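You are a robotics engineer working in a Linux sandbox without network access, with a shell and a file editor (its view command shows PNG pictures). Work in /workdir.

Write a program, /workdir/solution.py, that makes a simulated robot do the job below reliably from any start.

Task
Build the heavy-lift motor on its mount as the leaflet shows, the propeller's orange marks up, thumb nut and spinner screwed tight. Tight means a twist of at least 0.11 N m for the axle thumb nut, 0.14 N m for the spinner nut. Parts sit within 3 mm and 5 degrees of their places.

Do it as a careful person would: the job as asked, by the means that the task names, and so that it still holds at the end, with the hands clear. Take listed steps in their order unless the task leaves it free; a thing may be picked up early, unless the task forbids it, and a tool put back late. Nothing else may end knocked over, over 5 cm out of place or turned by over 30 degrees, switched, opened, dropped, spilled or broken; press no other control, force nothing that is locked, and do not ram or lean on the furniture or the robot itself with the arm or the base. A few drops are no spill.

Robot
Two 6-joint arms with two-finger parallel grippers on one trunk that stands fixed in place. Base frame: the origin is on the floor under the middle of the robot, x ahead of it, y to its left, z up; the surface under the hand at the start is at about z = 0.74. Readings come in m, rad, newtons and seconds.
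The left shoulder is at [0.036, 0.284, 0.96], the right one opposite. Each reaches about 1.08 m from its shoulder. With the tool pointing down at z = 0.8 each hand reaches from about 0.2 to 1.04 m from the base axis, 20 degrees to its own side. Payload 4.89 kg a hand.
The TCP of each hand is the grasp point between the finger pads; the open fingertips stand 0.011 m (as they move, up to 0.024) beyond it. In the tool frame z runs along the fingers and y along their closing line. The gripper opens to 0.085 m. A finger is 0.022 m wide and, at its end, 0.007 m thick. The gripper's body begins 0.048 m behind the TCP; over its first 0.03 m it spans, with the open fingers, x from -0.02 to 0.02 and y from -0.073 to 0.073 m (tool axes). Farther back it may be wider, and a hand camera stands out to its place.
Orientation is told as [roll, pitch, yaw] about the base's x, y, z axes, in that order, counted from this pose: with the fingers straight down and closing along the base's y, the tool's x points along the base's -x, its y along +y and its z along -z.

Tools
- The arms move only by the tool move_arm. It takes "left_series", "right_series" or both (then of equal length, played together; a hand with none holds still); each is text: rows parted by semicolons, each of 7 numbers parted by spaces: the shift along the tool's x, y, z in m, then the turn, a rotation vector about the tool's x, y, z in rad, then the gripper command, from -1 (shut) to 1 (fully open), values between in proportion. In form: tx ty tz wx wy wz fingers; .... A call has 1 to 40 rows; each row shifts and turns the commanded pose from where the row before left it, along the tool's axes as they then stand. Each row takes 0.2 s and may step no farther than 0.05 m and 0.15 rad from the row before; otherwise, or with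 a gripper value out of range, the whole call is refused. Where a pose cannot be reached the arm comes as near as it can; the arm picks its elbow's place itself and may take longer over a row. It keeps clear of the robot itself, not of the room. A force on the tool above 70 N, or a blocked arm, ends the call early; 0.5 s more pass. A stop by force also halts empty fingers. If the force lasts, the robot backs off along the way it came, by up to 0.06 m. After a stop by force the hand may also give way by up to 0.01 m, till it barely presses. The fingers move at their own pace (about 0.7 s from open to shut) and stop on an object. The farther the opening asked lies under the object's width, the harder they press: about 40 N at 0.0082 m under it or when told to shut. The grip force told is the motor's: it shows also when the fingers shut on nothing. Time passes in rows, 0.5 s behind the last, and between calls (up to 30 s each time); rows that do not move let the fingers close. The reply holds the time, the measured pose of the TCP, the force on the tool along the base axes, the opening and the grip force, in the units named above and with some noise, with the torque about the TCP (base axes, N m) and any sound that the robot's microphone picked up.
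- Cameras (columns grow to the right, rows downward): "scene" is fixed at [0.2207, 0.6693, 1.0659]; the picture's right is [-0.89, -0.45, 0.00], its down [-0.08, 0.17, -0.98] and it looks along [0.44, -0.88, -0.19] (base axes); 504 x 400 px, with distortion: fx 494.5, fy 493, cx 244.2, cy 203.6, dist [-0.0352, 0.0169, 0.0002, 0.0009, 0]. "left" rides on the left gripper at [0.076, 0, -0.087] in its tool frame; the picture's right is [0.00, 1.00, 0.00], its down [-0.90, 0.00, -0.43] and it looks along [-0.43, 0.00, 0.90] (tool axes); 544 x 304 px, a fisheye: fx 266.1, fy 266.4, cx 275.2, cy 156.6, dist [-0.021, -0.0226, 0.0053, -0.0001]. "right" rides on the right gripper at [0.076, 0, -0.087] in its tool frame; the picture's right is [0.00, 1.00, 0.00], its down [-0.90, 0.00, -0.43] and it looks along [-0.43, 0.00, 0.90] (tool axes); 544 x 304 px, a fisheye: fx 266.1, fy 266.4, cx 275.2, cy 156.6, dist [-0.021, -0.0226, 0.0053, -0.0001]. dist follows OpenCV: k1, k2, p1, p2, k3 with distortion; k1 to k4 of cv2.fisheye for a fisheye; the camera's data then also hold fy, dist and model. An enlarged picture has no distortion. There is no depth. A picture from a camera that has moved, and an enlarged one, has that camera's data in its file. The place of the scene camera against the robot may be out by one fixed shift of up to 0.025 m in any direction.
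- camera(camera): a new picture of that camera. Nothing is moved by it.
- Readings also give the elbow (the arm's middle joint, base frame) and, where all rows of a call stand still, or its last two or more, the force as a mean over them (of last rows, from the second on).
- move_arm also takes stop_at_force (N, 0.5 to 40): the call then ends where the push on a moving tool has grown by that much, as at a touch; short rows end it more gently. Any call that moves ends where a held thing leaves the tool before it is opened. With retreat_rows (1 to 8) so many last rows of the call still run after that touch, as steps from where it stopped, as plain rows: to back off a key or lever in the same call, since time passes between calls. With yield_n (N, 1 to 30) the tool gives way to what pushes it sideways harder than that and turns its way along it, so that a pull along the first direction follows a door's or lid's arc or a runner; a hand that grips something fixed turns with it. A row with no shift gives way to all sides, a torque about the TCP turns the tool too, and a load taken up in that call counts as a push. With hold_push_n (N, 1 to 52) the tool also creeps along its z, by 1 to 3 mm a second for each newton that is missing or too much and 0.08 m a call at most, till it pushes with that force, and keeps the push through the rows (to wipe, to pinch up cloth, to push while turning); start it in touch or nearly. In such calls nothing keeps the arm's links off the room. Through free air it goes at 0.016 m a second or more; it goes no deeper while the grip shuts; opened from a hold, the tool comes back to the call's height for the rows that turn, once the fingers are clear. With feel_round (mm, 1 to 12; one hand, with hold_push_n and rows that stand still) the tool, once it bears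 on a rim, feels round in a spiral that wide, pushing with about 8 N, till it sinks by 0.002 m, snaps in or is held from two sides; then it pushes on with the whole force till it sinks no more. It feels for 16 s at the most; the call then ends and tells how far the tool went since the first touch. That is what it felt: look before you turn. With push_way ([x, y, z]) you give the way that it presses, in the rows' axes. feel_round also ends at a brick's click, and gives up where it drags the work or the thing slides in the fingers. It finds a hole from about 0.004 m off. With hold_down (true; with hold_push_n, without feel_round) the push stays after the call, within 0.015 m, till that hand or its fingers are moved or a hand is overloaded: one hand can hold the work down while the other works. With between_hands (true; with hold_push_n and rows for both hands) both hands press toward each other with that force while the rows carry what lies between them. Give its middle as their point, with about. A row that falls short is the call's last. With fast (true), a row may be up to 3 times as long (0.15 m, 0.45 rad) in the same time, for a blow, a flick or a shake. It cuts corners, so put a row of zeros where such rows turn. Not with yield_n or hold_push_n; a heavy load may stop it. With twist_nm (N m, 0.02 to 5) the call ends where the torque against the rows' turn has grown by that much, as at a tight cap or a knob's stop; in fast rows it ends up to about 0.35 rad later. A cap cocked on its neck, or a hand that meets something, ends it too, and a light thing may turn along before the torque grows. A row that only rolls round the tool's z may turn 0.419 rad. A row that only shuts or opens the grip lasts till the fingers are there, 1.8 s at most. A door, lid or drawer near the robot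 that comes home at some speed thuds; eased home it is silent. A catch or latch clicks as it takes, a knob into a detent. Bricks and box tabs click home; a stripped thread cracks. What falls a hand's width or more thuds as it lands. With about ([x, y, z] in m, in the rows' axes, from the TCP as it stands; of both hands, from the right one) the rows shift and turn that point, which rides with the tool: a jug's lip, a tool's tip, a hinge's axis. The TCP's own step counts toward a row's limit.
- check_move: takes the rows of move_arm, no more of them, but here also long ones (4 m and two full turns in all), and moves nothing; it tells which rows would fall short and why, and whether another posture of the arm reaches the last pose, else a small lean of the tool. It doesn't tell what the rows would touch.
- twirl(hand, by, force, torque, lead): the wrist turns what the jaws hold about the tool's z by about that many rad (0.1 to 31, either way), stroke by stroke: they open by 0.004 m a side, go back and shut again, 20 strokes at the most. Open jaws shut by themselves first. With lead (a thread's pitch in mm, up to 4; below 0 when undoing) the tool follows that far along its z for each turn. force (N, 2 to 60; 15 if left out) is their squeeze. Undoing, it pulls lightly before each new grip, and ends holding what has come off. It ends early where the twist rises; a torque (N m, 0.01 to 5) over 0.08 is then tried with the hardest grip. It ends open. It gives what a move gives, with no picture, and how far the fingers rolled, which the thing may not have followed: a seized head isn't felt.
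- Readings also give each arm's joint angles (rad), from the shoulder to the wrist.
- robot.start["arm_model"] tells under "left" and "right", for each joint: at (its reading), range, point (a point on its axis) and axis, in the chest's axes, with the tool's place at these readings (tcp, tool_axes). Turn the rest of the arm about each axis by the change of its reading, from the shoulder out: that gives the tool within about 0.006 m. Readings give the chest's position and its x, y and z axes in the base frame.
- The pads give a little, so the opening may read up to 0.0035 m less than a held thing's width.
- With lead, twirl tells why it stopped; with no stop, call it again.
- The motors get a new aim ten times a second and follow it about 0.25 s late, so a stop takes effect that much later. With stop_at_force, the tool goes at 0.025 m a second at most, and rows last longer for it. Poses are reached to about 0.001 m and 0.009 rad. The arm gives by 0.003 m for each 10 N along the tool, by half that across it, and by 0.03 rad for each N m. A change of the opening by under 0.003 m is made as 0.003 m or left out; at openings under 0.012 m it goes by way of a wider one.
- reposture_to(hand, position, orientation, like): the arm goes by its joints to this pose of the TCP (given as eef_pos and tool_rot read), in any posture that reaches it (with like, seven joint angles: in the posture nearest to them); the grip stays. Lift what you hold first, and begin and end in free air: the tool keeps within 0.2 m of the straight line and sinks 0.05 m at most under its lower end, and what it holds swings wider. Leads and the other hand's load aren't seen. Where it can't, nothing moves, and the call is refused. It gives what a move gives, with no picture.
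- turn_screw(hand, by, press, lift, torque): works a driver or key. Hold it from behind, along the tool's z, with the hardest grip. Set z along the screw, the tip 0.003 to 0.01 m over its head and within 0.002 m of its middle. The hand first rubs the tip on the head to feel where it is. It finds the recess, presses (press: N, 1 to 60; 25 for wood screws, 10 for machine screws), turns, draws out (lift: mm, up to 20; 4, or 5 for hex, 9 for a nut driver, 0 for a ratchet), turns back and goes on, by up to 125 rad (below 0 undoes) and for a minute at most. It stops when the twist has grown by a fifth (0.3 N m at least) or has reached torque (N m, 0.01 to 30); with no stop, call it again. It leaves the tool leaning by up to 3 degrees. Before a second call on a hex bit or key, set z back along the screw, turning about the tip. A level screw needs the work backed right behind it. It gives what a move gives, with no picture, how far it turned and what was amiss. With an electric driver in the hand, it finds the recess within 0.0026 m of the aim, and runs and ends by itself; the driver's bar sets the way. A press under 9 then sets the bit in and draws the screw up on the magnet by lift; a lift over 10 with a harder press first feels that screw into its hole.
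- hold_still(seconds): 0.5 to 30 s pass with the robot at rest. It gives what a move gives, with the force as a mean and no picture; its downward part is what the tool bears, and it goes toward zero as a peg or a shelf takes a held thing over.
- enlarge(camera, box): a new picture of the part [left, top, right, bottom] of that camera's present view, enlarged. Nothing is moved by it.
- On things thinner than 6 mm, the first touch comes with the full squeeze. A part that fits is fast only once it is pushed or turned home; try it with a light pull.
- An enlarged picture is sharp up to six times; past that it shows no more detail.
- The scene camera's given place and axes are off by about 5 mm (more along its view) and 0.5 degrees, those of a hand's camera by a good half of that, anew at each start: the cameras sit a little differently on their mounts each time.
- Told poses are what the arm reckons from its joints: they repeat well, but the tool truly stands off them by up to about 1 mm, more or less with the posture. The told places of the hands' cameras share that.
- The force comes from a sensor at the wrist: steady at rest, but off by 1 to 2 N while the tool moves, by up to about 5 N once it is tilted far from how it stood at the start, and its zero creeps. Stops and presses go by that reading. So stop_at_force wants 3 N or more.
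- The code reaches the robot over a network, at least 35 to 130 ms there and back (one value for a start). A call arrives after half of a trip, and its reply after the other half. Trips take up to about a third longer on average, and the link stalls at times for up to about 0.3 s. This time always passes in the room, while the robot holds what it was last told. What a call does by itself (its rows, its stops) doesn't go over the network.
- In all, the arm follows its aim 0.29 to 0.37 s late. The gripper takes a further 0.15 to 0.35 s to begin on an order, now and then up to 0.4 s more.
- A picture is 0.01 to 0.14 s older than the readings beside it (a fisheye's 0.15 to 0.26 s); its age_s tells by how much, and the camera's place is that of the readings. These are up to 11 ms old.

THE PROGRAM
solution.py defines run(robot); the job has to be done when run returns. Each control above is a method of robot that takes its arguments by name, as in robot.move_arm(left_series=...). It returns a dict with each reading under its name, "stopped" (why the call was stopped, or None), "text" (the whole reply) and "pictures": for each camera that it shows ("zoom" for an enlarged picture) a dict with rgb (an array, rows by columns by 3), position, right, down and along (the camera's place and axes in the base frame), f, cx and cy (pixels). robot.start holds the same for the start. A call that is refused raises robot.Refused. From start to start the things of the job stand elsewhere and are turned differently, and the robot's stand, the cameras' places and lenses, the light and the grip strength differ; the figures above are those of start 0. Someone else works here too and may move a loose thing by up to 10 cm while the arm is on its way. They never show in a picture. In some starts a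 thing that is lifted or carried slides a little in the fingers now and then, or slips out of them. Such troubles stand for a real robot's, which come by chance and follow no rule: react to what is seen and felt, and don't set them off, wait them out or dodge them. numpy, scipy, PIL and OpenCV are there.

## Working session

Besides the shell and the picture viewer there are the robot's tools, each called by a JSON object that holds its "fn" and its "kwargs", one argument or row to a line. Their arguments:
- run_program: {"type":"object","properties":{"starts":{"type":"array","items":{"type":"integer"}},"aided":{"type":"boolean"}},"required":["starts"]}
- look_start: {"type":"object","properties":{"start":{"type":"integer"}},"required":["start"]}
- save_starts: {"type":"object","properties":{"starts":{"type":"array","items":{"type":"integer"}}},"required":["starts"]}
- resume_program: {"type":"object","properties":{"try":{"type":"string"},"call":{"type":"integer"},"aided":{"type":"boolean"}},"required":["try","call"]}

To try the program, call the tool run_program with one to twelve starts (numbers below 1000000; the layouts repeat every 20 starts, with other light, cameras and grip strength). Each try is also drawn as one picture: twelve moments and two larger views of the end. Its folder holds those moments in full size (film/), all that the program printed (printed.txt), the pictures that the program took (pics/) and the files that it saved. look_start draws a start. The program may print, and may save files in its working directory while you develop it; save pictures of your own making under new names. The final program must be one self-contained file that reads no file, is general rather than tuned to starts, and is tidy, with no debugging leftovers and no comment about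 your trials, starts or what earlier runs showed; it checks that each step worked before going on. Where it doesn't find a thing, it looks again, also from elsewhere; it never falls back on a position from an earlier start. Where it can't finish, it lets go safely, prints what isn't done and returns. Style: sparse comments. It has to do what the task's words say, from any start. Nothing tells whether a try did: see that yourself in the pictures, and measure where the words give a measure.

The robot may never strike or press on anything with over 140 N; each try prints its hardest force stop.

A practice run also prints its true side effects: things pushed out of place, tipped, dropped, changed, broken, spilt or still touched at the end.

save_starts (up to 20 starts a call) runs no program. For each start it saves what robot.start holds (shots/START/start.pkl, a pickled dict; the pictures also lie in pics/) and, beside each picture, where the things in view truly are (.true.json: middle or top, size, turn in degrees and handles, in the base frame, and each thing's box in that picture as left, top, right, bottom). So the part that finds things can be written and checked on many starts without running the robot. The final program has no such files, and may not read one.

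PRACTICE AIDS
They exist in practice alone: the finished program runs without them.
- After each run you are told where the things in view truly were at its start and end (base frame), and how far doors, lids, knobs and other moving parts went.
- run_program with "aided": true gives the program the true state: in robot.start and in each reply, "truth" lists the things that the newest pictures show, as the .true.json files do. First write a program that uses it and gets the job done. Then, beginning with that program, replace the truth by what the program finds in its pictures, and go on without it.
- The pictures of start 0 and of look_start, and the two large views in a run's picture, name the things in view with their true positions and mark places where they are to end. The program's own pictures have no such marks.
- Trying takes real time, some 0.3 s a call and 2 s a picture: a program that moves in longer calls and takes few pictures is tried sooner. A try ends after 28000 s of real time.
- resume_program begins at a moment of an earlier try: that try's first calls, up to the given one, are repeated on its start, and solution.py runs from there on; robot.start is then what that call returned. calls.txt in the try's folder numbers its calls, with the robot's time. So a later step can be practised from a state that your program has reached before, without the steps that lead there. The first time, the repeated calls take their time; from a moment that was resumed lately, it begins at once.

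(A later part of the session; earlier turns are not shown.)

```bash
cd /workdir; cat src/a_vision.py
```

```text
"""Builds the heavy-lift motor on its mount, in the order of the leaflet."""
from dataclasses import dataclass, field
from functools import partial
from itertools import product

import cv2
import numpy as np
from scipy import ndimage
from scipy.optimize import least_squares
from scipy.spatial.transform import Rotation

MM = 0.001
TABLE = 0.74
UP = np.array([0.0, 0.0, 1.0])
TABLE_COLOUR = np.array([110, 140, 118], np.float32)


def rot(vector):
    return Rotation.from_rotvec(vector).as_matrix()


def unit(v):
    return v / np.maximum(np.linalg.norm(v, axis=-1, keepdims=True), 1e-12)


def wrap(angle, period=2 * np.pi):
    return (angle + period / 2) % period - period / 2


def heading(angle):
    return np.array([np.cos(angle), np.sin(angle), 0.0])


def grid(xs, ys):
    return np.stack(np.meshgrid(xs, ys, indexing="ij"), -1).reshape(-1, 2)


# ---------------------------------------------------------------- shapes

@dataclass
class Shape:
    """A turned part, in mm: its half section, and the edges that it shows in a picture."""
    section: list
    outline: str = None  # the outline's cue; without one, it counts only where the top is turned away
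    rings: tuple = ()  # (cue, radius, height, +1 if the cue is stronger inside)
    marks: tuple = ()  # red patches on top: (x from, x to, half width)
    rests: tuple = (0.35, 1.57)  # tilts at which it may come to lie

    def __post_init__(self):
        self.section = np.array(self.section, float)
        self.radius, self.height = self.section.max(0) * MM
        self.points = np.vstack([circle(24) * r + UP * z for r, z in self.section * MM])
        self.solid = np.zeros((1200, 400), np.uint8)
        cv2.fillPoly(self.solid, [np.round(self.section * 10).astype(np.int32)], 1)

    def blocks(self, points, ways, steps):
        p = (points[:, None] + steps[None, :, None] * ways[:, None]) * 10
        r, z = np.hypot(p[..., 0], p[..., 1]).round().astype(int), p[..., 2].round().astype(int)
        inside = (r < 400) & (z >= 0) & (z < 1200)
        return (inside & (self.solid[z.clip(0, 1199), r.clip(0, 399)] > 0)).any(1)

    def contour(self, eye):
        """Points, tangents and normals where the surface turns away from the eye."""
        sides = unit(np.roll(self.section, -1, 0) - self.section)
        normals = np.c_[sides[:, 1], -sides[:, 0]]
        found = []
        for i, (r, z) in enumerate(self.section):
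            if r > 0:
                out = circle(int(5 * r) + 20)
                points = out * r + UP * z
                a, b = (out * n[0] + UP * n[1] for n in (normals[i - 1], normals[i]))
                fa, fb = (((eye - points) * n).sum(1) for n in (a, b))
                normal = unit(a * abs(fb)[:, None] + b * abs(fa)[:, None])
                found.append(np.c_[points, np.cross(UP, out), normal][fa * fb < 0])
            nr, nz = normals[i]
            cos = (r + nz * (z - eye[2]) / nr) / np.hypot(*eye[:2]) if abs(nr) > 0.05 else 2
            length = np.linalg.norm(self.section[(i + 1) % len(sides)] - (r, z))
            for sign in (-1, 1) if abs(cos) < 1 else ():
                out = heading(np.arctan2(eye[1], eye[0]) + sign * np.arccos(cos))
                along = out * sides[i, 0] + UP * sides[i, 1]
                for s in np.arange(0.7, length, 1.4):
                    found.append(np.r_[out * r + UP * z + along * s, along, out * nr + UP * nz][None])
        found = np.vstack(found)
        beside = found[:, :3] + 0.3 * found[:, 6:]
        return found[~self.blocks(beside, unit(eye - beside), np.arange(-70, 70, 0.7))]

    def edges(self, eye):
        """Visible edges as (cue, rows of point, tangent, way in which the cue falls), in m."""
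        eye = eye / MM
        outline = self.outline or eye[2] < 0.6 * np.linalg.norm(eye) and "red"
        found = [(outline, self.contour(eye))] if outline else []
        lines = [(cue, circle(72) * r + UP * z, circle(72) * sign) for cue, r, z, sign in self.rings]
        for start, end, half in self.marks:
            corners = np.array([(start, -half), (end, -half), (end, half), (start, half)])
            for a, b in zip(corners, np.roll(corners, -1, 0)):
                points = np.linspace(np.r_[a, self.height / MM], np.r_[b, self.height / MM], int(2 * np.hypot(*b - a)))
                lines.append(("red", points[1:-1], np.tile(unit(np.cross([*b - a, 0], UP)), (len(points) - 2, 1))))
        for cue, points, out in lines:
            hidden = self.blocks(points, unit(eye - points), np.arange(2.5, 70, 0.7))
            found.append((cue, np.c_[points, np.cross(UP, out), out][~hidden]))
        return [(cue, np.c_[e[:, :3] * MM, e[:, 3:]]) for cue, e in found if len(e)]


def circle(count):
    a = np.linspace(0, 2 * np.pi, count, endpoint=False)
    return np.c_[np.cos(a), np.sin(a), np.zeros(count)]


def ring_section(bore, radius, height, edge=0.5):
    return [(bore, 0), (radius - edge, 0), (radius, edge), (radius, height - edge),
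            (radius - edge, height), (bore, height)]


SHAPES = {
    "mount": Shape([(0, 49), (28.2, 49), (28.5, 49.3), (28.5, 52.7), (28.2, 53), (0, 53)], "dark"),
    "stator": Shape(ring_section(11.3, 24, 13), rings=[("red", 14.4, 13.2, -1), ("red", 22.3, 12.3, 1)]),
    "bearing": Shape(ring_section(5.1, 13, 8), rings=[("red", 7.35, 8, -1), ("red", 11, 8, 1)]),
    "spacer": Shape(ring_section(5.2, 8.5, 10), "blue", [("dark", 5.6, 10, 1)], rests=(0.45, 1.57)),
    "bell": Shape([(26, 0), (28.4, 0), (28.4, 17), (27.4, 18), (16.8, 18), (16.8, 43.5), (13, 43.5),
                   (13, 56), (12, 57), (10.4, 57), (9.7, 56.3), (9.7, 44), (6, 44), (6, 41), (13.3, 41),
                   (13.3, 15), (26, 15)], "dark", [("dark", 9.7, 56.3, 1)], rests=(0.25, 1.95)),
    "nut": Shape([(4.2, 0), (8.5, 0), (9, 0.5), (9, 15), (11, 15), (11.6, 15.6), (11.6, 24.7),
                  (10.8, 25.5), (4.2, 25.5)], "yellow", [("dark", 4.2, 25.5, 1)], rests=(0.35, 1.45, 3.14)),
    "propeller": Shape(ring_section(13.3, 20, 8), marks=[(15.2, 18.8, 4), (-18.8, -15.2, 4)], rests=(0.35, 3.14)),
    "spinner": Shape([(13.5, 0), (17, 0), (17.5, 0.5), (17.5, 19), (15.8, 25), (10.5, 32.5), (4, 36.2),
                      (0, 37), (0, 22), (13.5, 22)], "red", rests=(0.3, 1.6, 2.15, 2.5)),
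}


# ---------------------------------------------------------------- pictures

class View:
    """A picture, with the camera's place put right by `fix` (turn and shift in its own axes)."""

    def __init__(self, picture, fix, gain=1.0):
        self.picture, self.gain, self.cues = picture, gain, {}
        u, _, v = np.linalg.svd(np.c_[picture["right"], picture["down"], picture["along"]])
        self.axes = u @ v @ rot(fix[:3])
        self.eye = picture["position"] + u @ v @ fix[3:]

    def project(self, points):
        p = self.picture
        x, y, z = ((np.atleast_2d(points) - self.eye) @ self.axes).T
        scale = 1 / np.maximum(z, 1e-6)
        if p.get("model") == "fisheye":
            r = np.maximum(np.hypot(x, y), 1e-9)
            t = np.arctan2(r, z)
            scale = t * np.polyval([*p["dist"][::-1], 1], np.minimum(t, 1.3) ** 2) / r
        return np.c_[p["cx"] + p["f"] * x * scale, p["cy"] + p.get("fy", p["f"]) * y * scale]

    def pixels_per_mm(self, point):
        return self.picture["f"] * MM / ((point - self.eye) @ self.axes[:, 2])

    def cue(self, name):
        if name not in self.cues:
            rgb = cv2.GaussianBlur(self.picture["rgb"].astype(np.float32), (0, 0), 1.0)
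            self.cues[name] = colour_cue(rgb * np.float32(self.gain), name)
        return self.cues[name]

    def slopes(self, name, scale):
        """How a cue changes along the rows and the columns, per mm; `scale` is in pixels per mm."""
        if (name, scale) not in self.cues:
            soft = cv2.GaussianBlur(self.cue(name), (0, 0), 0.7 * scale)
            self.cues[name, scale] = [np.pad(d * scale, 1) for d in np.gradient(soft)[::-1]]
        return self.cues[name, scale]


def colour_cue(rgb, name):
    r, g, b = np.moveaxis(rgb, -1, 0)
    total = r + g + b + 30
    if name == "red":
        return np.minimum((r - g) / total, 0.3)
    if name == "blue":
        return np.minimum((b - (r + g) / 2) / total, 0.3)
    if name == "yellow":
        return np.minimum((r - b) / total, 0.25)
    return -np.sqrt(total / 765)


def table_gain(picture):
    rgb = picture["rgb"].reshape(-1, 3).astype(np.float32)
    green = (rgb[:, 1] > 1.1 * rgb[:, 0]) & (rgb[:, 1] > rgb[:, 2]) & (rgb[:, 1] > 40)
    return TABLE_COLOUR / np.median(rgb[green], 0) if green.sum() > 500 else np.ones(3)


@dataclass
class Pose:
    """A part's foot and axes, with the share of its edges that a picture bore out."""
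    foot: np.ndarray
    axes: np.ndarray = field(default_factory=lambda: np.eye(3))
    match: float = 0.0

    @property
    def axis(self):
        return self.axes[:, 2]

    @property
    def tilt(self):
        return np.arccos(np.clip(self.axis[2], -1, 1))

    @property
    def yaw(self):
        return np.arctan2(self.axes[1, 0], self.axes[0, 0])

    def place(self, points):
        return self.foot + points @ self.axes.T


def expected_edges(view, shape, pose):
    """Yields (cue, points of the part, their pixels, picture normals)."""
    rows, columns = view.picture["rgb"].shape[:2]
    for cue, e in shape.edges((view.eye - pose.foot) @ pose.axes):
        uv, along, out = (view.project(pose.place(e[:, :3] + 1e-4 * d)) for d in (0, e[:, 3:6], e[:, 6:]))
        normal = unit((along - uv)[:, ::-1] * [1, -1])
        normal *= np.sign((normal * (out - uv)).sum(1))[:, None]
        seen = ((uv > 3) & (uv < [columns - 4, rows - 4])).all(1)
        if seen.any():
            yield cue, e[seen, :3], uv[seen], normal[seen]


def measure_edges(view, shape, pose, width):
    """Seeks each expected edge within `width` mm across it: (points, pixels, normals, contrast)."""
    scale = view.pixels_per_mm(pose.foot)
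    steps = np.arange(-width - 0.3, width + 0.3, 0.05)
    found = [(np.zeros((0, 3)), np.zeros((0, 2)), np.zeros((0, 2)), np.zeros(0))]
    for cue, points, uv, normal in expected_edges(view, shape, pose):
        line = uv[:, None] + scale * steps[None, :, None] * normal[:, None]
        values = ndimage.map_coordinates(view.cue(cue), [line[..., 1], line[..., 0]], order=1, mode="nearest")
        fall = -ndimage.gaussian_filter1d(values, 3, axis=1, order=1) / 0.05
        best = (fall * (1 - 0.4 * (steps / steps[0]) ** 2)).argmax(1)
        found.append((points, uv + scale * steps[best, None] * normal, normal, fall[np.arange(len(best)), best]))
    return [np.concatenate(column) for column in zip(*found)]


def best_shift(view, shape, pose, reach):
    """The shift across the view, up to `reach` mm, at which the part's edges fit best, and how well."""
    scale = view.pixels_per_mm(pose.foot)
    shifts = grid(*[np.arange(-reach, reach + 0.1, 0.8)] * 2)
    score, count = np.zeros(len(shifts)), 30
    for cue, _, uv, normal in expected_edges(view, shape, pose):
        du, dv = view.slopes(cue, max(round(scale), 1))
        at = (uv[None, ::2] + scale * shifts[:, None] + 1.5).astype(int)
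        u, v = at[..., 0].clip(0, du.shape[1] - 1), at[..., 1].clip(0, du.shape[0] - 1)
        score += (-du[v, u] * normal[::2, 0] - dv[v, u] * normal[::2, 1]).clip(-0.02, 0.05).sum(1)
        count += u.shape[1]
    return view.axes[:, :2] @ shifts[score.argmax()] * MM, score.max() / count


def fit(views, shape, pose, freedom, reach=0):
    """Fits a part to pictures. `freedom` has a row (shift, turn) of usual size for each way it may be off."""
    freedom = np.array(freedom, float)
    middle = UP * shape.height / 2

    def moved(x):
        shift, turn = np.split(x @ freedom, 2)
        axes = rot(turn) @ pose.axes
        return Pose(pose.place(middle) + shift - axes @ middle, axes)

    def misses(x, edges):
        now = moved(x)
        return np.concatenate([[], *(((view.project(now.place(points)) - pixels) * normals).sum(1)
                                     / view.pixels_per_mm(pose.foot) for view, points, pixels, normals in edges)])

    def solve(x, edges, spread):
        return least_squares(lambda x: np.r_[misses(x, edges) / spread, x / np.sqrt(0.1 + 0.1 * spread)],
                             x, loss=robust(len(x)), ftol=1e-4).x

    def measured(x, width, contrast):
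        found = [(view, *measure_edges(view, shape, moved(x), width)) for view in views]
        return [(view, *(a[c > contrast] for a in rest)) for view, *rest, c in found], sum(len(e[1]) for e in found)

    x = np.zeros(len(freedom))
    if reach:
        edges = []
        for view in views:
            shift = best_shift(view, shape, pose, reach)[0]
            edges += [(view, p, view.project(pose.place(p) + shift), n) for _, p, _, n in expected_edges(view, shape, pose)]
        x = solve(x, edges, 0.3)
    for width in (2.0, 1.3, 0.8, 0.5):
        x = solve(x, measured(x, width, 0.025)[0], width / 4)
    result = moved(x)
    edges, count = measured(x, 1.5, 0.04)
    result.match = (abs(misses(x, edges)) < max(0.45, 0.025 * shape.radius / MM)).sum() / max(count, 40 * len(views))
    return result


def robust(count):
    """Cauchy loss, but plain squares for the last `count` errors."""
    def loss(z):
        rho = np.array([z, np.ones_like(z), np.zeros_like(z)])
        e = z[:-count]
        rho[:, :-count] = np.log1p(e), 1 / (1 + e), -1 / (1 + e) ** 2
        return rho
    return loss


def play(shift, turn=(0, 0, 0)):
    """Freedom along (mm) and about (rad) the base's axes."""
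    rows = np.diag([*np.multiply(shift, MM), *turn])
    return rows[rows.any(1)]


def find_pose(views, shape, spot, yaw):
    """How a loose part lies on a spot: upright, or as it may have come to rest after a fall."""
    def resting(tilt, way=0.0):
        pose = Pose(np.zeros(3), rot(UP * yaw) @ rot(heading(way) * tilt))
        pose.foot = spot - np.r_[pose.axis[:2] * shape.height / 2, pose.place(shape.points)[:, 2].min()]
        return pose

    def fitted(guess):
        return fit(views, shape, guess, play((15, 15, 8), (0.15, 0.15, 0.15)), reach=16)

    poses = [fitted(resting(0))]
    if poses[0].match > 0.7:
        return poses[0]
    for tilt in shape.rests:
        guesses = [resting(tilt, way) for way in np.linspace(0, 2 * np.pi, 1 + int(30 * np.sin(tilt)), endpoint=False)]
        guesses.sort(key=lambda guess: -sum(best_shift(view, shape, guess, 16)[1] for view in views))
        poses += map(fitted, guesses[:3])
    poses.append(fitted(max(poses, key=lambda pose: pose.match)))
    return max(poses, key=lambda pose: pose.match)


def calibrate(pictures, centre):
    """Finds the camera's error and the axle's place from pictures of the mount's dark disc."""
    disc, seen = SHAPES["mount"], []
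    for picture in pictures:
        view = View(picture, np.zeros(6))
        pose = fit([view], disc, Pose(np.r_[centre, TABLE]), play((10, 10, 10)), reach=14)
        if pose.match > 0.5:
            points, pixels, normals, contrast = measure_edges(view, disc, pose, 0.5)
            seen.append((picture, *(a[contrast > 0.04] for a in (points, pixels, normals))))
    if len(seen) < max(len(pictures) - 1, 4):
        return None

    def errors(x):
        rows = []
        for picture, points, pixels, normals in seen:
            view, foot = View(picture, x[:6]), np.r_[x[6:], TABLE]
            rows.append(((view.project(points + foot) - pixels) * normals).sum(1) / view.pixels_per_mm(foot))
        return np.r_[np.concatenate(rows) / 0.3, x[:3] / 0.002, x[3:6] / 0.002]

    x = least_squares(errors, np.r_[np.zeros(6), centre], x_scale=MM).x
    result = least_squares(errors, x, x_scale=MM, loss=robust(6))
    return (result.x[:6], result.x[6:]) if np.median(abs(result.fun)) < 1 else None
```

```bash
cd /workdir; cat src/b_table.py
```

```text
# ---------------------------------------------------------------- the table

PLATE = np.array([0.09, 0.12])
LEAFLET_WIDTH, LEAFLET_DEPTH, LEAFLET_HEIGHT = 0.42, 0.16, 0.265
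BLADE = 0.127
AXLE_TOP = 0.105


@dataclass(eq=False)
class Find:
    kind: str
    xy: np.ndarray
    weight: float = 1.0
    yaw: float = 0.0
    base: float = 0.0  # of its foot over the table
    misses: list = field(default_factory=list)  # the hand's angles at each failed try to take it

    @property
    def foot(self):
        return np.r_[self.xy, TABLE + self.base]


def smooth(a):
    small = cv2.GaussianBlur(cv2.resize(a, None, fx=0.1, fy=0.1, interpolation=cv2.INTER_AREA), (0, 0), 4)
    return cv2.resize(small, a.shape[::-1])


def grow(mask, radius):
    return cv2.distanceTransform((~mask).astype(np.uint8), cv2.DIST_L2, 5) <= radius


def opened(mask, radius):
    return grow(~grow(~mask, radius), radius)


def closed(mask, radius):
    return ~grow(~grow(mask, radius), radius)


def parted(mask, radius):
    """Cuts patches apart where they are joined by a neck narrower than twice the radius."""
    distance, core = cv2.distanceTransformWithLabels(grow(~mask, radius).view(np.uint8), cv2.DIST_L2, 5)
    return mask & ((distance > 2.5 * radius) | (ndimage.maximum_filter(core, 3) == core))


def turned(points, yaw):
    return points @ rot(UP * yaw)[:2, :2].T


def off_plate(xy, mount):
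    return (abs(turned(xy - mount.xy, -mount.yaw)) - PLATE / 2).max(-1)


class Plan:
    """A wide picture laid flat, 1 mm a pixel, less the `hidden` solids. A mount's plate counts as table."""
    CORNER, SIZE = np.array([0.22, -0.88]), (860, 1560)

    def __init__(self, view, hidden, mount=None, height=0.006):
        self.eye, self.height, picture = view.eye, height, view.picture
        knots = self.CORNER + grid(*(np.arange(4.5, size, 10) for size in self.SIZE)) * MM
        uv = self.spread(view.project(np.c_[knots, np.full(len(knots), TABLE + height)]))
        v, u = np.indices(picture["rgb"].shape[:2])
        usable = (np.hypot(u - picture["cx"], v - picture["cy"]) < 0.95 * picture["f"]).astype(np.uint8)
        for points in hidden:
            cv2.fillConvexPoly(usable, cv2.convexHull(view.project(points).round().astype(np.int32)), 0)
        self.seen = cv2.remap(cv2.erode(usable, np.ones((5, 5))), uv, None, cv2.INTER_NEAREST) > 0
        rgb = cv2.remap(np.float32(picture["rgb"] * view.gain), uv, None, cv2.INTER_LINEAR, None, cv2.BORDER_REPLICATE)
        green = np.float32(self.seen & (colour_cue(rgb, "red") < -0.04))
        for channel, level in zip(np.moveaxis(rgb, -1, 0), TABLE_COLOUR):
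            channel *= (smooth(green) + 1e-3) / (smooth(channel * green) / level + 1e-3)
        red, light = colour_cue(rgb, "red"), rgb.sum(2) / TABLE_COLOUR.sum()
        yellow = (rgb[..., 1] - rgb[..., 2]) / (light * TABLE_COLOUR.sum() + 30)
        blue, pale = self.seen & (colour_cue(rgb, "blue") > 0.09), self.seen & (red > -0.038)
        del uv, rgb, channel, green
        plate = self.spread(off_plate(knots, mount)) < 0.007 if mount else np.False_
        self.other = blue | pale & (~plate | (red > 0.04)) | self.seen & (light < 0.35)
        self.bare = self.seen & ~self.other
        self.finds = [*self.turned_parts(red, yellow, light, blue), *self.propellers(pale, red, light)]

    def spread(self, knots):
        return cv2.resize(np.float32(knots).reshape(self.SIZE[0] // 10, self.SIZE[1] // 10, -1), self.SIZE[::-1])

    @classmethod
    def sample(cls, mask, xy):
        at = np.moveaxis((xy - cls.CORNER) / MM, -1, 0)
        return ndimage.map_coordinates(mask.view(np.uint8), at, order=0).astype(float)

    def is_bare(self, xy):
        return self.sample(self.bare, xy + grid(*[np.linspace(-0.016, 0.016, 9)] * 2)).mean() > 0.97

    def patches(self, mask, least, most):
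        labels, _ = ndimage.label(mask)
        for i, box in enumerate(ndimage.find_objects(labels), 1):
            if least <= (labels[box] == i).sum() <= most:
                box = tuple(slice(max(s.start - 20, 0), s.stop + 20) for s in box)
                yield box, labels[box] == i

    def free_patches(self, mask, least, most):
        """Patches that are seen nearly whole, with the table around them."""
        for box, patch in self.patches(mask, least, most):
            around = grow(patch, 16) & ~grow(patch, 9) & self.seen[box]
            cut = patch[[0, -1]].any() or patch[:, [0, -1]].any()
            if not cut and self.share_seen(box, patch) > 0.6 and self.bare[box][around].mean() > 0.4:
                yield box, patch

    def share_seen(self, box, patch):
        return self.seen[box][grow(patch, 3) & ~patch].mean()

    def find(self, kind, box, patch, height):
        xy = self.CORNER + (np.argwhere(patch).mean(0) + [box[0].start, box[1].start]) * MM
        slope = (xy - self.eye[:2]) / (self.eye[2] - TABLE - self.height)
        weight = self.share_seen(box, patch) ** 12 / (0.1 + slope @ slope) ** 2
        return Find(kind, self.eye[:2] + slope * (self.eye[2] - TABLE - height), weight)

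    def turned_parts(self, red, yellow, light, blue):
        for box, patch in self.free_patches(opened(ndimage.binary_fill_holes(self.other), 34), 7500, 20000):
            yield self.find("mount", box, patch, 0.012)

        warm = self.other & (red > 0.025) | self.seen & (yellow > 0.15) & (red > -0.03)
        for box, patch in self.free_patches(parted(ndimage.binary_fill_holes(closed(warm, 2)), 8), 150, 3200):
            reds, yellows = (cue[box][patch & warm[box]] for cue in (red, yellow))
            if np.median(reds) > 0.27 and patch.sum() > 600:
                yield self.find("spinner", box, patch, 0.017)
            elif np.median(yellows - reds) > 0.07:
                yield self.find("nut", box, patch, 0.016)
            elif patch.sum() > 1000:
                yield self.find("stator", box, patch, 0.012)
            elif np.median(yellows) < 0.06:
                yield self.find("bearing", box, patch, 0.008)

        for box, patch in self.free_patches(blue, 100, 800):
            yield self.find("spacer", box, patch, 0.006)

        dark = closed((self.other | self.seen & (light < 0.55)) & ~warm, 3)
        for box, patch in self.free_patches(opened(ndimage.binary_fill_holes(dark), 16), 1400, 4500):
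            if warm[box][patch].mean() < 0.1 and np.median(light[box][patch]) < 0.8:
                yield self.find("bell", box, patch, 0.012)

    def propellers(self, pale, red, light):
        white = pale & (light > 0.85) & (red < 0.03)
        for box, patch in self.patches(ndimage.binary_fill_holes(pale) & ~pale, 150, 750):
            hub = self.find("propeller", box, patch, 0.004)
            ring = hub.xy + 0.017 * circle(36)[:, :2]
            hub.yaw = self.blade_yaw(white, hub.xy, 0.03) if self.sample(white, ring).mean() > 0.5 else None
            if hub.yaw is not None:
                yield hub

    def blade_yaw(self, mask, hub, root):
        """The way in which blades point from a hub, judged beyond the radius `root`; None without blades."""
        span = np.arange(root, 0.115, 0.003)
        blades = grid(np.r_[-span, span], np.linspace(-0.012, 0.012, 9))
        yaws = np.radians(np.arange(-90, 90))
        at = hub + np.array([turned(blades, yaw) for yaw in yaws])
        share = self.sample(mask, at).sum(1) / np.maximum(self.sample(self.seen, at).sum(1), len(blades) / 2)
        if share.max() > max(0.5, share.mean() + 0.3):
            return yaws[ndimage.gaussian_filter1d(share, 3, mode="wrap").argmax()]
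        return None

    def plate_yaw(self, axle):
        yaws = np.radians(np.arange(-90, 90))
        inside = grid(*(np.linspace(-size / 2, size / 2, 30) for size in PLATE))
        cover = np.array([self.sample(self.other, axle + turned(inside, yaw)).mean() for yaw in yaws])
        return yaws[ndimage.gaussian_filter1d(cover, 3, mode="wrap").argmax()]


def find_leaflet(plans):
    """The middle of the leaflet's front edge, and the way in which it leans back."""
    paper = np.any([plan.other for plan in plans], 0) & ~np.any([plan.bare for plan in plans], 0)
    bare = np.any([plan.bare for plan in plans], 0)
    xs, ys = np.arange(0.5, 1.1, 0.003), np.arange(-0.7, 0.7, 0.003)
    best = Find("leaflet", None, 0.0)
    for yaw in np.radians(np.arange(-30, 31)):
        at = turned(grid(xs, ys), yaw).reshape(len(xs), -1, 2)
        edge = np.roll(Plan.sample(paper, at), -4, 0) * np.roll(Plan.sample(bare, at), 4, 0)
        score = ndimage.gaussian_filter(ndimage.uniform_filter(edge, (7, round(LEAFLET_WIDTH / 0.003))), (1, 8))
        if score.max() > best.weight:
            best = Find("leaflet", at.reshape(-1, 2)[score.argmax()], score.max(), yaw)
    return best if best.weight > 0.45 else None


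def find_side_edge(plans):
    """The y of the table's right edge; behind it stands a wall."""
    table = np.any([plan.bare for plan in plans], 0).sum(0) > 150
    return Plan.CORNER[1] + table.argmax() * MM


def slab(xs, ys, height):
    xy = grid(*(np.linspace(*span, int(np.ptp(span) / 0.006) + 2) for span in (xs, ys)))
    return np.c_[xy, np.full(len(xy), height)]


def column(radius, *heights):
    return np.vstack([circle(24) * radius + UP * z for z in heights])


def solids(find):
    """A thing as convex pieces, each of points on its surface."""
    if find.kind == "leaflet":
        xy = grid(np.arange(0, LEAFLET_DEPTH + 0.05, 0.01), np.linspace(-1, 1, 45) * (LEAFLET_WIDTH / 2 + 0.01))
        pieces = [np.c_[xy, LEAFLET_HEIGHT * np.minimum(xy[:, 0] / LEAFLET_DEPTH + 0.03, 1)]]
    elif find.kind == "plate":
        pieces = [slab(*np.outer(PLATE, (-0.5, 0.5)), 0.008)]
    elif find.kind == "mount":
        plug = np.vstack([slab((0.019, 0.047), (-0.012, 0.012), z) for z in (0.012, 0.03, 0.05)])
        pieces = [column(0.019, 0.008, 0.02, 0.035, 0.049), column(0.0285, 0.049, 0.053), column(0.011, 0.053, 0.069),
                  column(0.005, 0.069, 0.087, AXLE_TOP), plug]
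        pieces += [column(0.0065, 0.008, 0.016) + (x, y, 0) for x, y in product((-0.033, 0.033), (-0.048, 0.048))]
    else:
        pieces = [body(find.kind)]
    return [find.foot + points @ rot(UP * find.yaw).T for points in pieces]


def body(kind):
    blades = [slab((-BLADE, BLADE), (-0.014, 0.014), z) for z in (0.001, 0.01) if kind == "propeller"]
    return np.vstack([SHAPES[kind].points, *blades])


class Table:
    """What is known to stand on the table."""

    def __init__(self):
        self.mount, self.leaflet, self.measured = None, None, False
        self.loose, self.built = [], {}
        self.ground = np.zeros(Plan.SIZE, bool)

    def note(self, plans):
        self.ground |= np.any([plan.bare for plan in plans], 0)
        self.loose = [find for find in self.loose if not any(plan.is_bare(find.xy) for plan in plans)]
        for find in self.loose:
            find.weight = min(find.weight, 10)
        for new in sorted((find for plan in plans for find in plan.finds), key=lambda find: -find.weight):
            beside = off_plate(new.xy, self.mount)
            if new.kind == "mount" or new.kind == "propeller" and beside < 0 or not self.measured and beside < 0.01:
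                continue
            near = [find for find in self.loose if np.linalg.norm(find.xy - new.xy) < 0.018 + SHAPES[new.kind].radius]
            old = [find for find in near if find.kind == new.kind and not find.base]
            if not old:
                self.loose.append(new)
            elif new.weight > old[0].weight:
                old[0].xy, old[0].yaw, old[0].weight = new.xy, new.yaw, new.weight

    def best(self, kind):
        finds = [find for find in self.loose if find.kind == kind]
        return min(finds, key=lambda find: (len(find.misses), -find.weight), default=None)

    def forget(self, find):
        """Strikes out a thing, and whatever it was mistaken for."""
        self.loose = [other for other in self.loose if np.linalg.norm(other.xy - find.xy) > SHAPES[find.kind].radius]

    def top(self):
        return max([AXLE_TOP] + [find.base + SHAPES[find.kind].height for find in self.built.values()])

    def stack(self):
        return [piece for find in (self.mount, *self.built.values()) if find for piece in solids(find)]

    def obstacles(self, but=None):
        things = [find for find in self.loose
                  if not but or np.linalg.norm(find.xy - but.xy) > SHAPES[but.kind].radius]
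        things += [self.leaflet, self.mount and Find("plate", self.mount.xy, yaw=self.mount.yaw)]
        return np.vstack([np.empty((0, 3)), *self.stack(), *(piece for find in things if find for piece in solids(find))])
```

```bash
cd /workdir; cat src/c_hand.py
```

```text
# ---------------------------------------------------------------- hands

FULL_GAP = 0.085
SHUT = 0.0
SHOULDER = 0.96
WALL_ROOM = 0.06


class Trouble(Exception):
    """A step went wrong, and may be tried again."""


class DeadEnd(Exception):
    """A step can't be done."""


def tool_axes(angles):
    return Rotation.from_euler("xyz", angles).as_matrix() @ np.diag([-1.0, 1.0, -1.0])


def down(yaw):
    return np.array([0.0, 0.0, yaw])


def fingertip(gap):
    """How far the fingertips stand beyond the TCP at this opening."""
    return np.interp(gap / MM, [17, 23, 30, 38.5, 47, 57, 68, 85], [24, 23.9, 23.2, 22.5, 21.3, 19.5, 16.7, 10.6]) * MM


def hand_boxes(gap, pitch=0.0):
    """The hand as boxes in its own axes: from and to in x and in y, and how far forward each reaches."""
    tip, side = fingertip(gap), gap / 2
    wrist = [(-0.09, 0.09, -0.17, 0.17, -0.18)] if abs(pitch) > 0.6 else []
    return np.array([(-0.011, 0.011, side, side + 0.0135, tip),
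                     (-0.011, 0.011, -side - 0.0135, -side, tip),
                     (-0.015, 0.015, -side - 0.034, side + 0.034, tip - 0.038),
                     (-0.02, 0.02, -0.075, 0.075, -0.046),
                     (-0.056, 0.038, -0.038, 0.038, -0.082),
                     (0, 0.1, -0.017, 0.017, -0.084), *wrist])


def box_corners(boxes):
    return np.array([(x, y, box[4]) for box in boxes for x in box[:2] for y in box[2:4]])


def box_gaps(points, boxes, position, angles):
    """How far each point lies beside each box, and how far ahead of it."""
    x, y, z = ((points - position) @ tool_axes(angles)).T[..., None]
    return np.hypot(x - x.clip(boxes[:, 0], boxes[:, 1]), y - y.clip(boxes[:, 2], boxes[:, 3])), z - boxes[:, 4]


def room(points, boxes, position, angles):
    """How near the boxes come to any point, in this pose or on their way to it along the tool."""
    beside, ahead = box_gaps(points, boxes, position, angles)
    return np.hypot(beside, ahead.clip(min=0)).min(initial=1)


def lowest(points, boxes, xy, yaw):
    """The height under which a hand that points down would come near something here."""
    beside, ahead = box_gaps(points, boxes, np.r_[xy, 0], down(yaw))
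    return np.max(-ahead, where=beside < 0.012, initial=TABLE + boxes[:, 4].max()) + 0.022


class Hand:
    def __init__(self, robot, side):
        self.robot, self.side, self.sign = robot, side, 1 if side == "left" else -1
        self.base = np.array(robot.start["arm_model"][side]["point"][0][:2])
        self.fix, self.gain, self.lens, self.axle, self.load = np.zeros(6), np.ones(3), None, None, None
        self.way_out, self.wall = [], -np.inf
        self.read(robot.start)
        self.take_aim()
        self.asked_gap = self.gap

    def read(self, reply):
        self.position, self.angles, self.force, self.gap, self.squeeze, joints = (
            np.array(reply[f"{self.side}_{key}"], float)
            for key in ("eef_pos", "tool_rot", "force", "finger_gap", "grip_force", "joint angles"))
        self.stopped = reply["stopped"]
        wrist = self.sign * (joints[6] - joints[0])
        self.angles[2] = wrist + wrap(self.angles[2] - wrist)
        self.axes = tool_axes(self.angles)

    def take_aim(self):
        self.aim, self.aim_angles = self.position.copy(), self.angles.copy()

    def send(self, rows, **options):
        """Plays rows of shift and turn; tells whether they ran to their end."""
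        grip, self.stopped = np.clip(2 * self.asked_gap / FULL_GAP - 1, -1, 1), None
        for i in range(0, len(rows), 40):
            text = "; ".join(" ".join(f"{v:.6f}" for v in (*row, grip)) for row in rows[i:i + 40])
            self.read(self.robot.move_arm(**{f"{self.side}_series": text}, **options))
            if self.stopped:
                break
        if not self.stopped and np.linalg.norm(self.position - self.aim) > 0.015:
            self.stopped = "it fell short"
        if self.stopped and abs(self.angles - self.aim_angles).max() > 0.015:
            self.aim_angles = self.angles.copy()
        self.aim = self.position.copy()
        self.aim_angles = self.aim_angles + 0.25 * (self.angles - self.aim_angles)
        return not self.stopped

    def rows_to(self, point, angles, step):
        shift, turn = np.asarray(point, float) - self.aim, np.asarray(angles, float) - self.aim_angles
        count = int(np.ceil(max(np.linalg.norm(shift) / step, abs(turn).sum() / 0.14) - 1e-6))
        axes = [tool_axes(self.aim_angles + turn * k / max(count, 1)) for k in range(count + 1)]
        self.aim, self.aim_angles = self.aim + shift, self.aim_angles + turn
        return [[*(shift / count) @ a, *Rotation.from_matrix(a.T @ b).as_rotvec()] for a, b in zip(axes, axes[1:])]

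    def move(self, point=None, angles=None, via=(), gap=None, step=0.035, rest=1, **options):
        """Goes to a pose in straight lines, by way of the poses in `via`."""
        if gap is not None:
            self.asked_gap = gap
        goal = (self.aim if point is None else point, self.aim_angles if angles is None else angles)
        rows = [row for pose in (*via, goal) for row in self.rows_to(*pose, step)]
        return self.send(rows + [[0] * 6] * rest, **options)

    def go(self, *pose, **options):
        if not self.move(*pose, **options):
            raise Trouble(f"the {self.side} hand was stopped: {self.stopped}")

    def settle(self, point, **options):
        """Goes to a point and takes out what the arm is left off by sideways."""
        self.go(point, **options)
        for _ in range(4):
            off = (point - self.position) * (1, 1, 0)
            if np.linalg.norm(off) < 0.6 * MM:
                break
            self.go(self.aim + 0.75 * off)

    def ceiling(self, xy):
        """The greatest height at which the hand, pointing down, reaches this place."""
        return 0.718 + np.sqrt(max(0.805 ** 2 - (np.linalg.norm(xy - self.base) - 0.1) ** 2, 0))

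    def forearm_end(self, position, angles):
        way = tool_axes(angles)[:, 2]
        x, y, z = position - 0.242 * way - np.r_[self.base, 0]
        plane = heading(np.arctan2(y, x) + self.sign * np.arcsin(min(0.133 / np.hypot(x, y), 1)))
        out, height = np.array([plane[:2] @ (x, y), z]) - 0.1 * unit(np.array([-way[2], way @ plane]))
        return np.r_[self.base + out * plane[:2], height]

    def reaches(self, position, angles):
        """Whether the arm gets to a pose without folding up, locking its wrist or nearing the table or the wall."""
        end = self.forearm_end(position, angles)
        span = end - np.r_[self.base, SHOULDER]
        across = tool_axes(angles)[:, 2] @ unit(np.cross(UP, span))
        return (end[2] > TABLE + 0.16 and end[1] > self.wall + WALL_ROOM and abs(across) < 0.97
                and np.hypot(*span[:2]) > 0.18 and 0.28 < np.linalg.norm(span) < 0.805)

    def off_wall(self, point):
        """The nearest place at which the arm, its hand pointing down, is clear of the wall."""
        point = np.array(point, float)
        while self.forearm_end(point, down(0))[1] < self.wall + WALL_ROOM:
            point[1] += 0.01
        return point

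    def set_gap(self, gap):
        self.go(gap=gap, rest=3)

    def holds(self, width):
        return self.squeeze > 4 and abs(self.gap - width) < 0.0037

    def release(self):
        self.load = None
        if self.gap < FULL_GAP - 0.003:
            self.move(gap=min(self.gap + 0.014, FULL_GAP), rest=3)

    def boxes(self, gap=0.0, pitch=0.0):
        boxes = hand_boxes(max(self.gap, gap), pitch)
        if self.load:
            low, high = self.load.points.min(0), self.load.points.max(0)
            boxes = np.vstack([boxes, (low[0], high[0], low[1], high[1], high[2])])
        return boxes

    def twirl(self, **options):
        self.read(self.robot.twirl(hand=self.side, **options))
        self.take_aim()
        self.asked_gap = self.gap

    def meets_twist(self, width, twist):
        """Tells whether the nut between the fingers bears this twist."""
        self.go(angles=down(0.3), gap=width + 0.011)
        self.set_gap(SHUT)
        return (self.holds(width) and not self.send([[0, 0, 0, 0, 0, 0.02]] * 30, twist_nm=twist)
                and "torque" in self.stopped)

    def solids(self):
        """The fingers and their links, each as points."""
        edges = [(box, grid(box[:2], np.linspace(*box[2:4], 9))) for box in hand_boxes(self.gap)[:4]]
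        return [self.position + np.array([(*xy, box[4] - back) for xy in edge for back in (0, 0.04)]) @ self.axes.T
                for box, edge in edges]

    def look(self):
        picture = self.robot.camera(camera=self.side)["pictures"][self.side]
        self.lens, self.gain = (picture, self.position, self.axes), table_gain(picture)
        return View(picture, self.fix, self.gain)

    def zoom(self, point, radius):
        """An enlarged picture of what lies within `radius` of a point."""
        picture, position, axes = self.lens
        turn = self.axes @ axes.T
        moved = {key: turn @ picture[key] for key in ("right", "down", "along")}
        view = View({**picture, **moved, "position": self.position + turn @ (picture["position"] - position)}, self.fix)
        u, v = view.project(point)[0]
        half = max(picture["f"] * radius / np.linalg.norm(point - view.eye), 40)
        rows, columns = picture["rgb"].shape[:2]
        u, v = np.clip(u, 20, columns - 20), np.clip(v, 20, rows - 20)
        box = [int(max(u - half, 0)), int(max(v - half, 0)), int(min(u + half, columns)), int(min(v + half, rows))]
        return View(self.robot.enlarge(camera=self.side, box=box)["pictures"]["zoom"], self.fix, self.gain)
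```

```bash
cd /workdir; sed -n 1,290p src/d_job.py
```

```text
# ---------------------------------------------------------------- the job

@dataclass
class Step:
    name: str
    kind: str
    width: float  # of the part, where the fingers hold it
    waist: float  # the height of that place over its foot
    depth: float  # how far the fingertips reach past that place
    seat: float  # the height of its foot over the table, when it is home
    lead: float = 0.0  # mm a turn
    twist: float = 0.0  # N m that count as tight
    pitches: tuple = (-0.65, 1.1)  # how far the hand can lean when it sets the part on the table

    @property
    def shape(self):
        return SHAPES[self.kind]

    @property
    def hang(self):
        """How far its foot lies under the TCP."""
        return fingertip(self.width) + self.waist - self.depth


STEPS = [
    Step("stator", "stator", 0.048, 0.007, 0.005, 0.053),
    Step("lower bearing", "bearing", 0.026, 0.004, 0.003, 0.068),
    Step("spacer", "spacer", 0.017, 0.005, 0.004, 0.076),
    Step("upper bearing", "bearing", 0.026, 0.004, 0.003, 0.086),
    Step("rotor bell", "bell", 0.034, 0.034, 0.010, 0.0535),
    Step("thumb nut", "nut", 0.023, 0.020, 0.004, 0.098, 1.25, 0.11),
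    PROPELLER := Step("propeller", "propeller", 0.040, 0.004, 0.003, 0.097, pitches=(-0.65, 1.5)),
    Step("spinner", "spinner", 0.035, 0.012, 0.006, 0.105, 1.5, 0.14),
]
SPARE, PINCH = 0.011, 0.004  # the opening over a part's width to pass it, and under it to hold it
HIGH = 1.06
SURVEY = [((0.40, 0.14), (0.40, -0.24)), ((0.56, 0.30), (0.56, -0.40)), ((0.72, 0.14), (0.72, -0.22))]
WIDER_SURVEY = [((0.32, 0.36), (0.32, -0.42)), ((0.56, 0.10), (0.56, -0.22)), ((0.78, 0.36), (0.78, -0.44))]


@dataclass
class Grip:
    hand: Hand
    position: np.ndarray
    angles: np.ndarray
    back: np.ndarray  # from there to where the fingers are still clear of the part
    pitch: float  # of the hand, to set the part down upright
    direct: bool  # whether the part can go on the axle as it is held
    cost: float


class Load:
    """A part in the fingers, with its pose in the tool's axes."""

    def __init__(self, hand, step, pose, grip):
        self.step, self.grip = step, grip
        self.pose = Pose((pose.foot - hand.position) @ hand.axes, hand.axes.T @ pose.axes)
        if grip.direct:
            self.pose.foot[1] = np.clip(self.pose.foot[1], -0.7 * MM, 0.7 * MM)  # the jaws centre it
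        self.points = self.pose.place(body(step.kind))

    def carried_by(self, hand):
        return Pose(hand.position + hand.axes @ self.pose.foot, hand.axes @ self.pose.axes)


def grips(hand, step, pose, points, misses):
    """Ways to take a part that lies among `points`; those of failed tries cost more."""
    waist, own, boxes = pose.place(UP * step.waist), pose.place(step.shape.points), hand_boxes(step.width + SPARE)
    bottom = own[:, 2].min()
    points = points[(points[:, 2] > bottom + 1.5 * MM) & (np.linalg.norm(points - waist, axis=1) < 0.3)]
    line = pose.axes[:, 0] if step is PROPELLER else pose.axis
    facing = np.arctan2(*(waist[:2] - hand.base)[::-1])
    yaws = facing + wrap(np.arctan2(line[1], line[0]) + np.radians(np.arange(0, 360, 10)) - facing).clip(-2.9, 2.9)
    wanted = step.depth + 0.002 * np.sin(pose.tilt)
    topple = min(np.arctan2(step.shape.radius, step.shape.height * 0.7), 0.7)
    for yaw, lean, aside in product(yaws, (0, 0.25, -0.25, 0.5, -0.5), (0, 0.007, -0.007)):
        angles = np.array([0, lean, yaw])
        x, y, z = tool_axes(angles).T
        skew = max(abs(y @ pose.axis), abs(y @ line))
        depth = min(wanted, (waist[2] + aside * x[2] - 0.011 * abs(x[2]) - bottom - 0.8 * MM) / -z[2])
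        position = waist + (depth - fingertip(step.width)) * z + aside * x
        if skew > 0.3 or depth < 0.5 * MM or room(own, boxes[:2], position, angles) < 2 * MM:
            continue
        back = z * (own[:, 2].max() + 0.045 - position[2]) / z[2]
        if not all(hand.reaches(place, angles) for place in (position, position + back)):
            continue
        if room(points, boxes, position + back, angles) < 2 * MM:
            continue
        needed = wrap(lean - np.arctan2(pose.axis @ heading(yaw), pose.axis[2]))
        pitch = np.clip(needed, *step.pitches)
        direct = lean == aside == 0 and pose.tilt < 0.001 and pose.foot[2] == TABLE
        clear = min(room(points, boxes, position, angles), 0.02)
        failed = sum(abs(angles - miss).max() < 0.24 + 0.3 * (lean == miss[1]) for miss in misses)
        cost = (30 / (1 + clear / MM) + 0.7 * abs(yaw) + 4 * abs(lean) + 300 * abs(aside) + 30 * skew
                + 15 * abs(needed - pitch) / topple + 2 * (wanted - depth) / MM
                + 6 * (not direct) + 5 * failed)
        yield Grip(hand, position, angles, back, pitch, direct, cost)


def last_stop(hand, points, boxes, goal, yaw):
    """The goal, or the nearest place to it that a hand that points down can come to from above."""
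    for inward in np.arange(0, 0.4, 0.01):
        xy = goal[:2] + inward * unit(hand.base - goal[:2])
        floor = max(goal[2], lowest(points, boxes, xy, yaw))
        if floor <= hand.ceiling(xy):
            return np.r_[xy, floor] if inward else goal
    raise Trouble(f"the {hand.side} hand has no way to its goal")


def route(hand, points, boxes, goal, yaw):
    """Rows of place and yaw for a hand that points down, over or round what stands in the way."""
    start, end = np.r_[hand.aim, hand.aim_angles[2]], np.r_[goal, yaw]
    ways = []
    for x in (None, min(start[0], end[0]), min(start[0], end[0], 0.62)):
        knots = [start, np.r_[x, start[1:]], np.r_[x, end[1:]], end] if x else [start, end]
        legs = [np.linspace(a, b, int(max(np.hypot(*(b - a)[:2]) / 0.025, abs(b - a)[3] / 0.13)) + 2)[1:]
                for a, b in zip(knots, knots[1:])]
        way = np.vstack([start, *legs])
        floor = np.array([lowest(points, boxes, p[:2], p[3]) for p in way])
        ceiling = np.array([hand.ceiling(p[:2]) for p in way]).clip(min=min(start[2], end[2]))
        way[:, 2] = np.maximum(way[:, 2], floor.max()).clip(max=ceiling)
        ways.append((np.max(floor - ceiling).clip(min=0) * 100 + way[:, 2].max() + 0.02 * len(knots), way))
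    return min(ways, key=lambda way: way[0])[1]


class Job:
    def __init__(self, robot):
        self.robot, self.table = robot, Table()
        self.hands = [Hand(robot, "left"), Hand(robot, "right")]
        self.working = self.hands[0]
        self.done = []

    # Getting about

    def other(self, hand):
        return self.hands[hand is self.hands[0]]

    def straighten(self, hand):
        """Draws a leaning hand back and points it down."""
        while hand.way_out:
            hand.go(*hand.way_out.pop(), rest=0)
        if abs(hand.angles[1]) > 0.05:
            back, yaw = hand.aim - 0.07 * hand.axes[:, 2], hand.aim_angles[2]
            above = np.r_[back[:2], max(back[2], lowest(self.table.obstacles(), hand.boxes(), back[:2], yaw))]
            hand.go(above, down(yaw), via=[(back, hand.aim_angles), (above, hand.aim_angles)], step=0.02)

    def travel(self, hand, goal, angles, gap=None):
        """Takes the hand to a pose; where that is too far out to come down on it, the hand feels its way there."""
        self.straighten(hand)
        points, boxes = self.table.obstacles(), hand.boxes(gap or 0)
        stop = last_stop(hand, points, boxes, goal, angles[2])
        way = route(hand, points, boxes, stop, angles[2])
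        hand.go(way[0, :3], step=0.02, rest=0)
        hand.go(stop, angles, via=[(p[:3], down(p[3])) for p in way] + [(way[-1, :3], angles)], gap=gap)
        if stop is not goal:
            hand.way_out = [(stop, down(angles[2])), (stop, angles)]
            hand.go(goal, step=0.005, stop_at_force=6)
            hand.way_out.append((goal, angles))

    def hover(self, hand, xy, height, yaw):
        """Takes the open hand over a place, or as near to that as it gets."""
        points, boxes, place = self.table.obstacles(), hand_boxes(FULL_GAP), np.array(xy)
        for _ in range(40):
            if lowest(points, boxes, place, yaw) > height:
                place[0] -= 0.01
            elif hand.ceiling(place) < height:
                place += 0.01 * unit(hand.base - place)
        self.travel(hand, hand.off_wall(np.r_[place, height]), down(yaw), FULL_GAP)

    def park(self, hand):
        place = hand.off_wall([0.42, 0.53 * hand.sign, HIGH])
        if np.linalg.norm(hand.aim - place) > 0.02:
            self.travel(hand, place, down(0), None if hand.load else FULL_GAP)

    def call_up(self, hand):
        self.park(self.other(hand))
        self.working = hand
        return hand

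    def call_to(self, xy):
        return self.call_up(min(self.hands, key=lambda hand: np.linalg.norm(xy - hand.base)))

    # Looking

    def plan(self, hand):
        if self.table.measured:
            return Plan(hand.look(), hand.solids() + self.table.stack(), self.table.mount)
        return Plan(hand.look(), hand.solids())

    def survey(self, places):
        plans = []
        for hand in self.hands:
            self.travel(hand, np.r_[hand.aim[:2].clip(max=(0.6, 1)), HIGH], down(0), FULL_GAP)
        for pair in places:
            outward_first = sorted(zip(self.hands, pair), key=lambda go: go[0].sign * (go[0].aim[1] - go[1][1]))
            for hand, xy in outward_first:
                hand.go(hand.off_wall([*xy, HIGH]), down(0))
                plans.append(self.plan(hand))
        for hand in self.hands:
            hand.wall = find_side_edge(plans) if np.isinf(hand.wall) else hand.wall
        mounts = [find for plan in plans for find in plan.finds if find.kind == "mount"]
        self.table.mount = self.table.mount or max(mounts, key=lambda find: find.weight, default=None)
        self.table.leaflet = self.table.leaflet or find_leaflet(plans)
        if self.table.mount:
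            self.table.note(plans)

    def look_over(self, hand, xy, yaw=0.0):
        self.hover(hand, xy, 0.97, yaw)
        plan = self.plan(hand)
        self.table.note([plan])
        return plan

    def look_round_mount(self):
        hand = self.call_to(self.table.mount.xy)
        for yaw in (-2.3, -0.8, 0.8, 2.3):
            self.look_over(hand, hand.axle - 0.02 * heading(yaw)[:2], yaw)

    def search(self, step):
        """The likeliest place of a part; where none is promising, it looks again."""
        for look in (self.look_round_mount, partial(self.survey, SURVEY), partial(self.survey, WIDER_SURVEY)):
            find = self.table.best(step.kind)
            if find and len(find.misses) != 3:
                return find
            look()
        if not self.table.best(step.kind):
            raise DeadEnd(f"the {step.name} was not found")
        return self.table.best(step.kind)

    def two_views(self, hand, find, yaw, margin):
        shape, views = SHAPES[find.kind], []
        for turn in sorted((yaw - 0.6, yaw + 0.6), key=lambda turn: abs(turn - hand.aim_angles[2])):
            self.hover(hand, find.xy, 0.92, turn)
            views.append(hand.zoom(find.foot + UP * shape.height / 2, max(shape.radius, shape.height * 0.6) + margin))
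        return views

    def locate(self, hand, find):
        """The pose of a loose part, or None where it isn't seen."""
        shape, inward = SHAPES[find.kind], self.table.mount.xy - find.xy
        yaw = np.arctan2(inward[1], inward[0]) if 0.02 < np.linalg.norm(inward) < 0.1 else 0.0
        yaw = np.clip(wrap(yaw + (0, 1.2, -1.2)[len(find.misses) % 3]), -2.0, 2.0)
        views = self.two_views(hand, find, yaw, 0.025)
        pose = find_pose(views, shape, find.foot, find.yaw)
        if pose.match < 0.5:
            return None
        find.xy = pose.place(UP * shape.height / 2)[:2]
        if pose.tilt < 0.1 and abs(pose.foot[2] - TABLE) < 0.003:
            return Pose(np.r_[find.xy, TABLE], rot(UP * pose.yaw))
        return pose

    def calibrate(self, hand):
        mount = self.table.mount
        for yaws in ((0.0, 1.4, -1.4), (0.3, -1.1, 1.7)):
            pictures = []
            self.travel(hand, np.r_[mount.xy, min(0.97, hand.ceiling(mount.xy))], down(yaws[0]), FULL_GAP)
            hand.look()
            for height, turns in ((hand.aim[2], yaws), (0.89, yaws[::-1])):
                for yaw in turns:
                    hand.go(np.r_[mount.xy, height], down(yaw), rest=2)
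                    pictures.append(hand.zoom(np.r_[mount.xy, TABLE + 0.051], 0.05).picture)
            result = calibrate(pictures, mount.xy)
            if result:
                hand.fix, hand.axle = result
                mount.xy = hand.axle
                return
        raise Trouble("the mount could not be measured")

    # Taking a part

    def grasp(self, hand, step, pose, grip):
        shape, way = step.shape, tool_axes(grip.angles)[:, 2]
        self.travel(hand, grip.position + grip.back, grip.angles, step.width + SPARE)
        if grip.direct:
            view = hand.zoom(pose.place(UP * shape.height / 2), shape.radius + 0.02)
            pose = fit([view], shape, pose, play((4, 4, 0), (0, 0, 0.05)), reach=6)
            if pose.match < 0.4:
                return False
            grip.position[:2] = pose.foot[:2]
        hand.settle(grip.position + grip.back)
        if not hand.move(grip.position, step=0.005, stop_at_force=6):
            short = (grip.position - hand.position) @ way
            if short > step.depth + 0.001:
                return False
            hand.go(hand.aim - 0.0015 * way)
            grip.direct &= short < 0.002
        hand.set_gap(step.width - PINCH)
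        held = hand.holds(step.width)
        if held and grip.direct:
            view = hand.zoom(pose.place(UP * shape.height / 2), shape.radius + 0.012)
```

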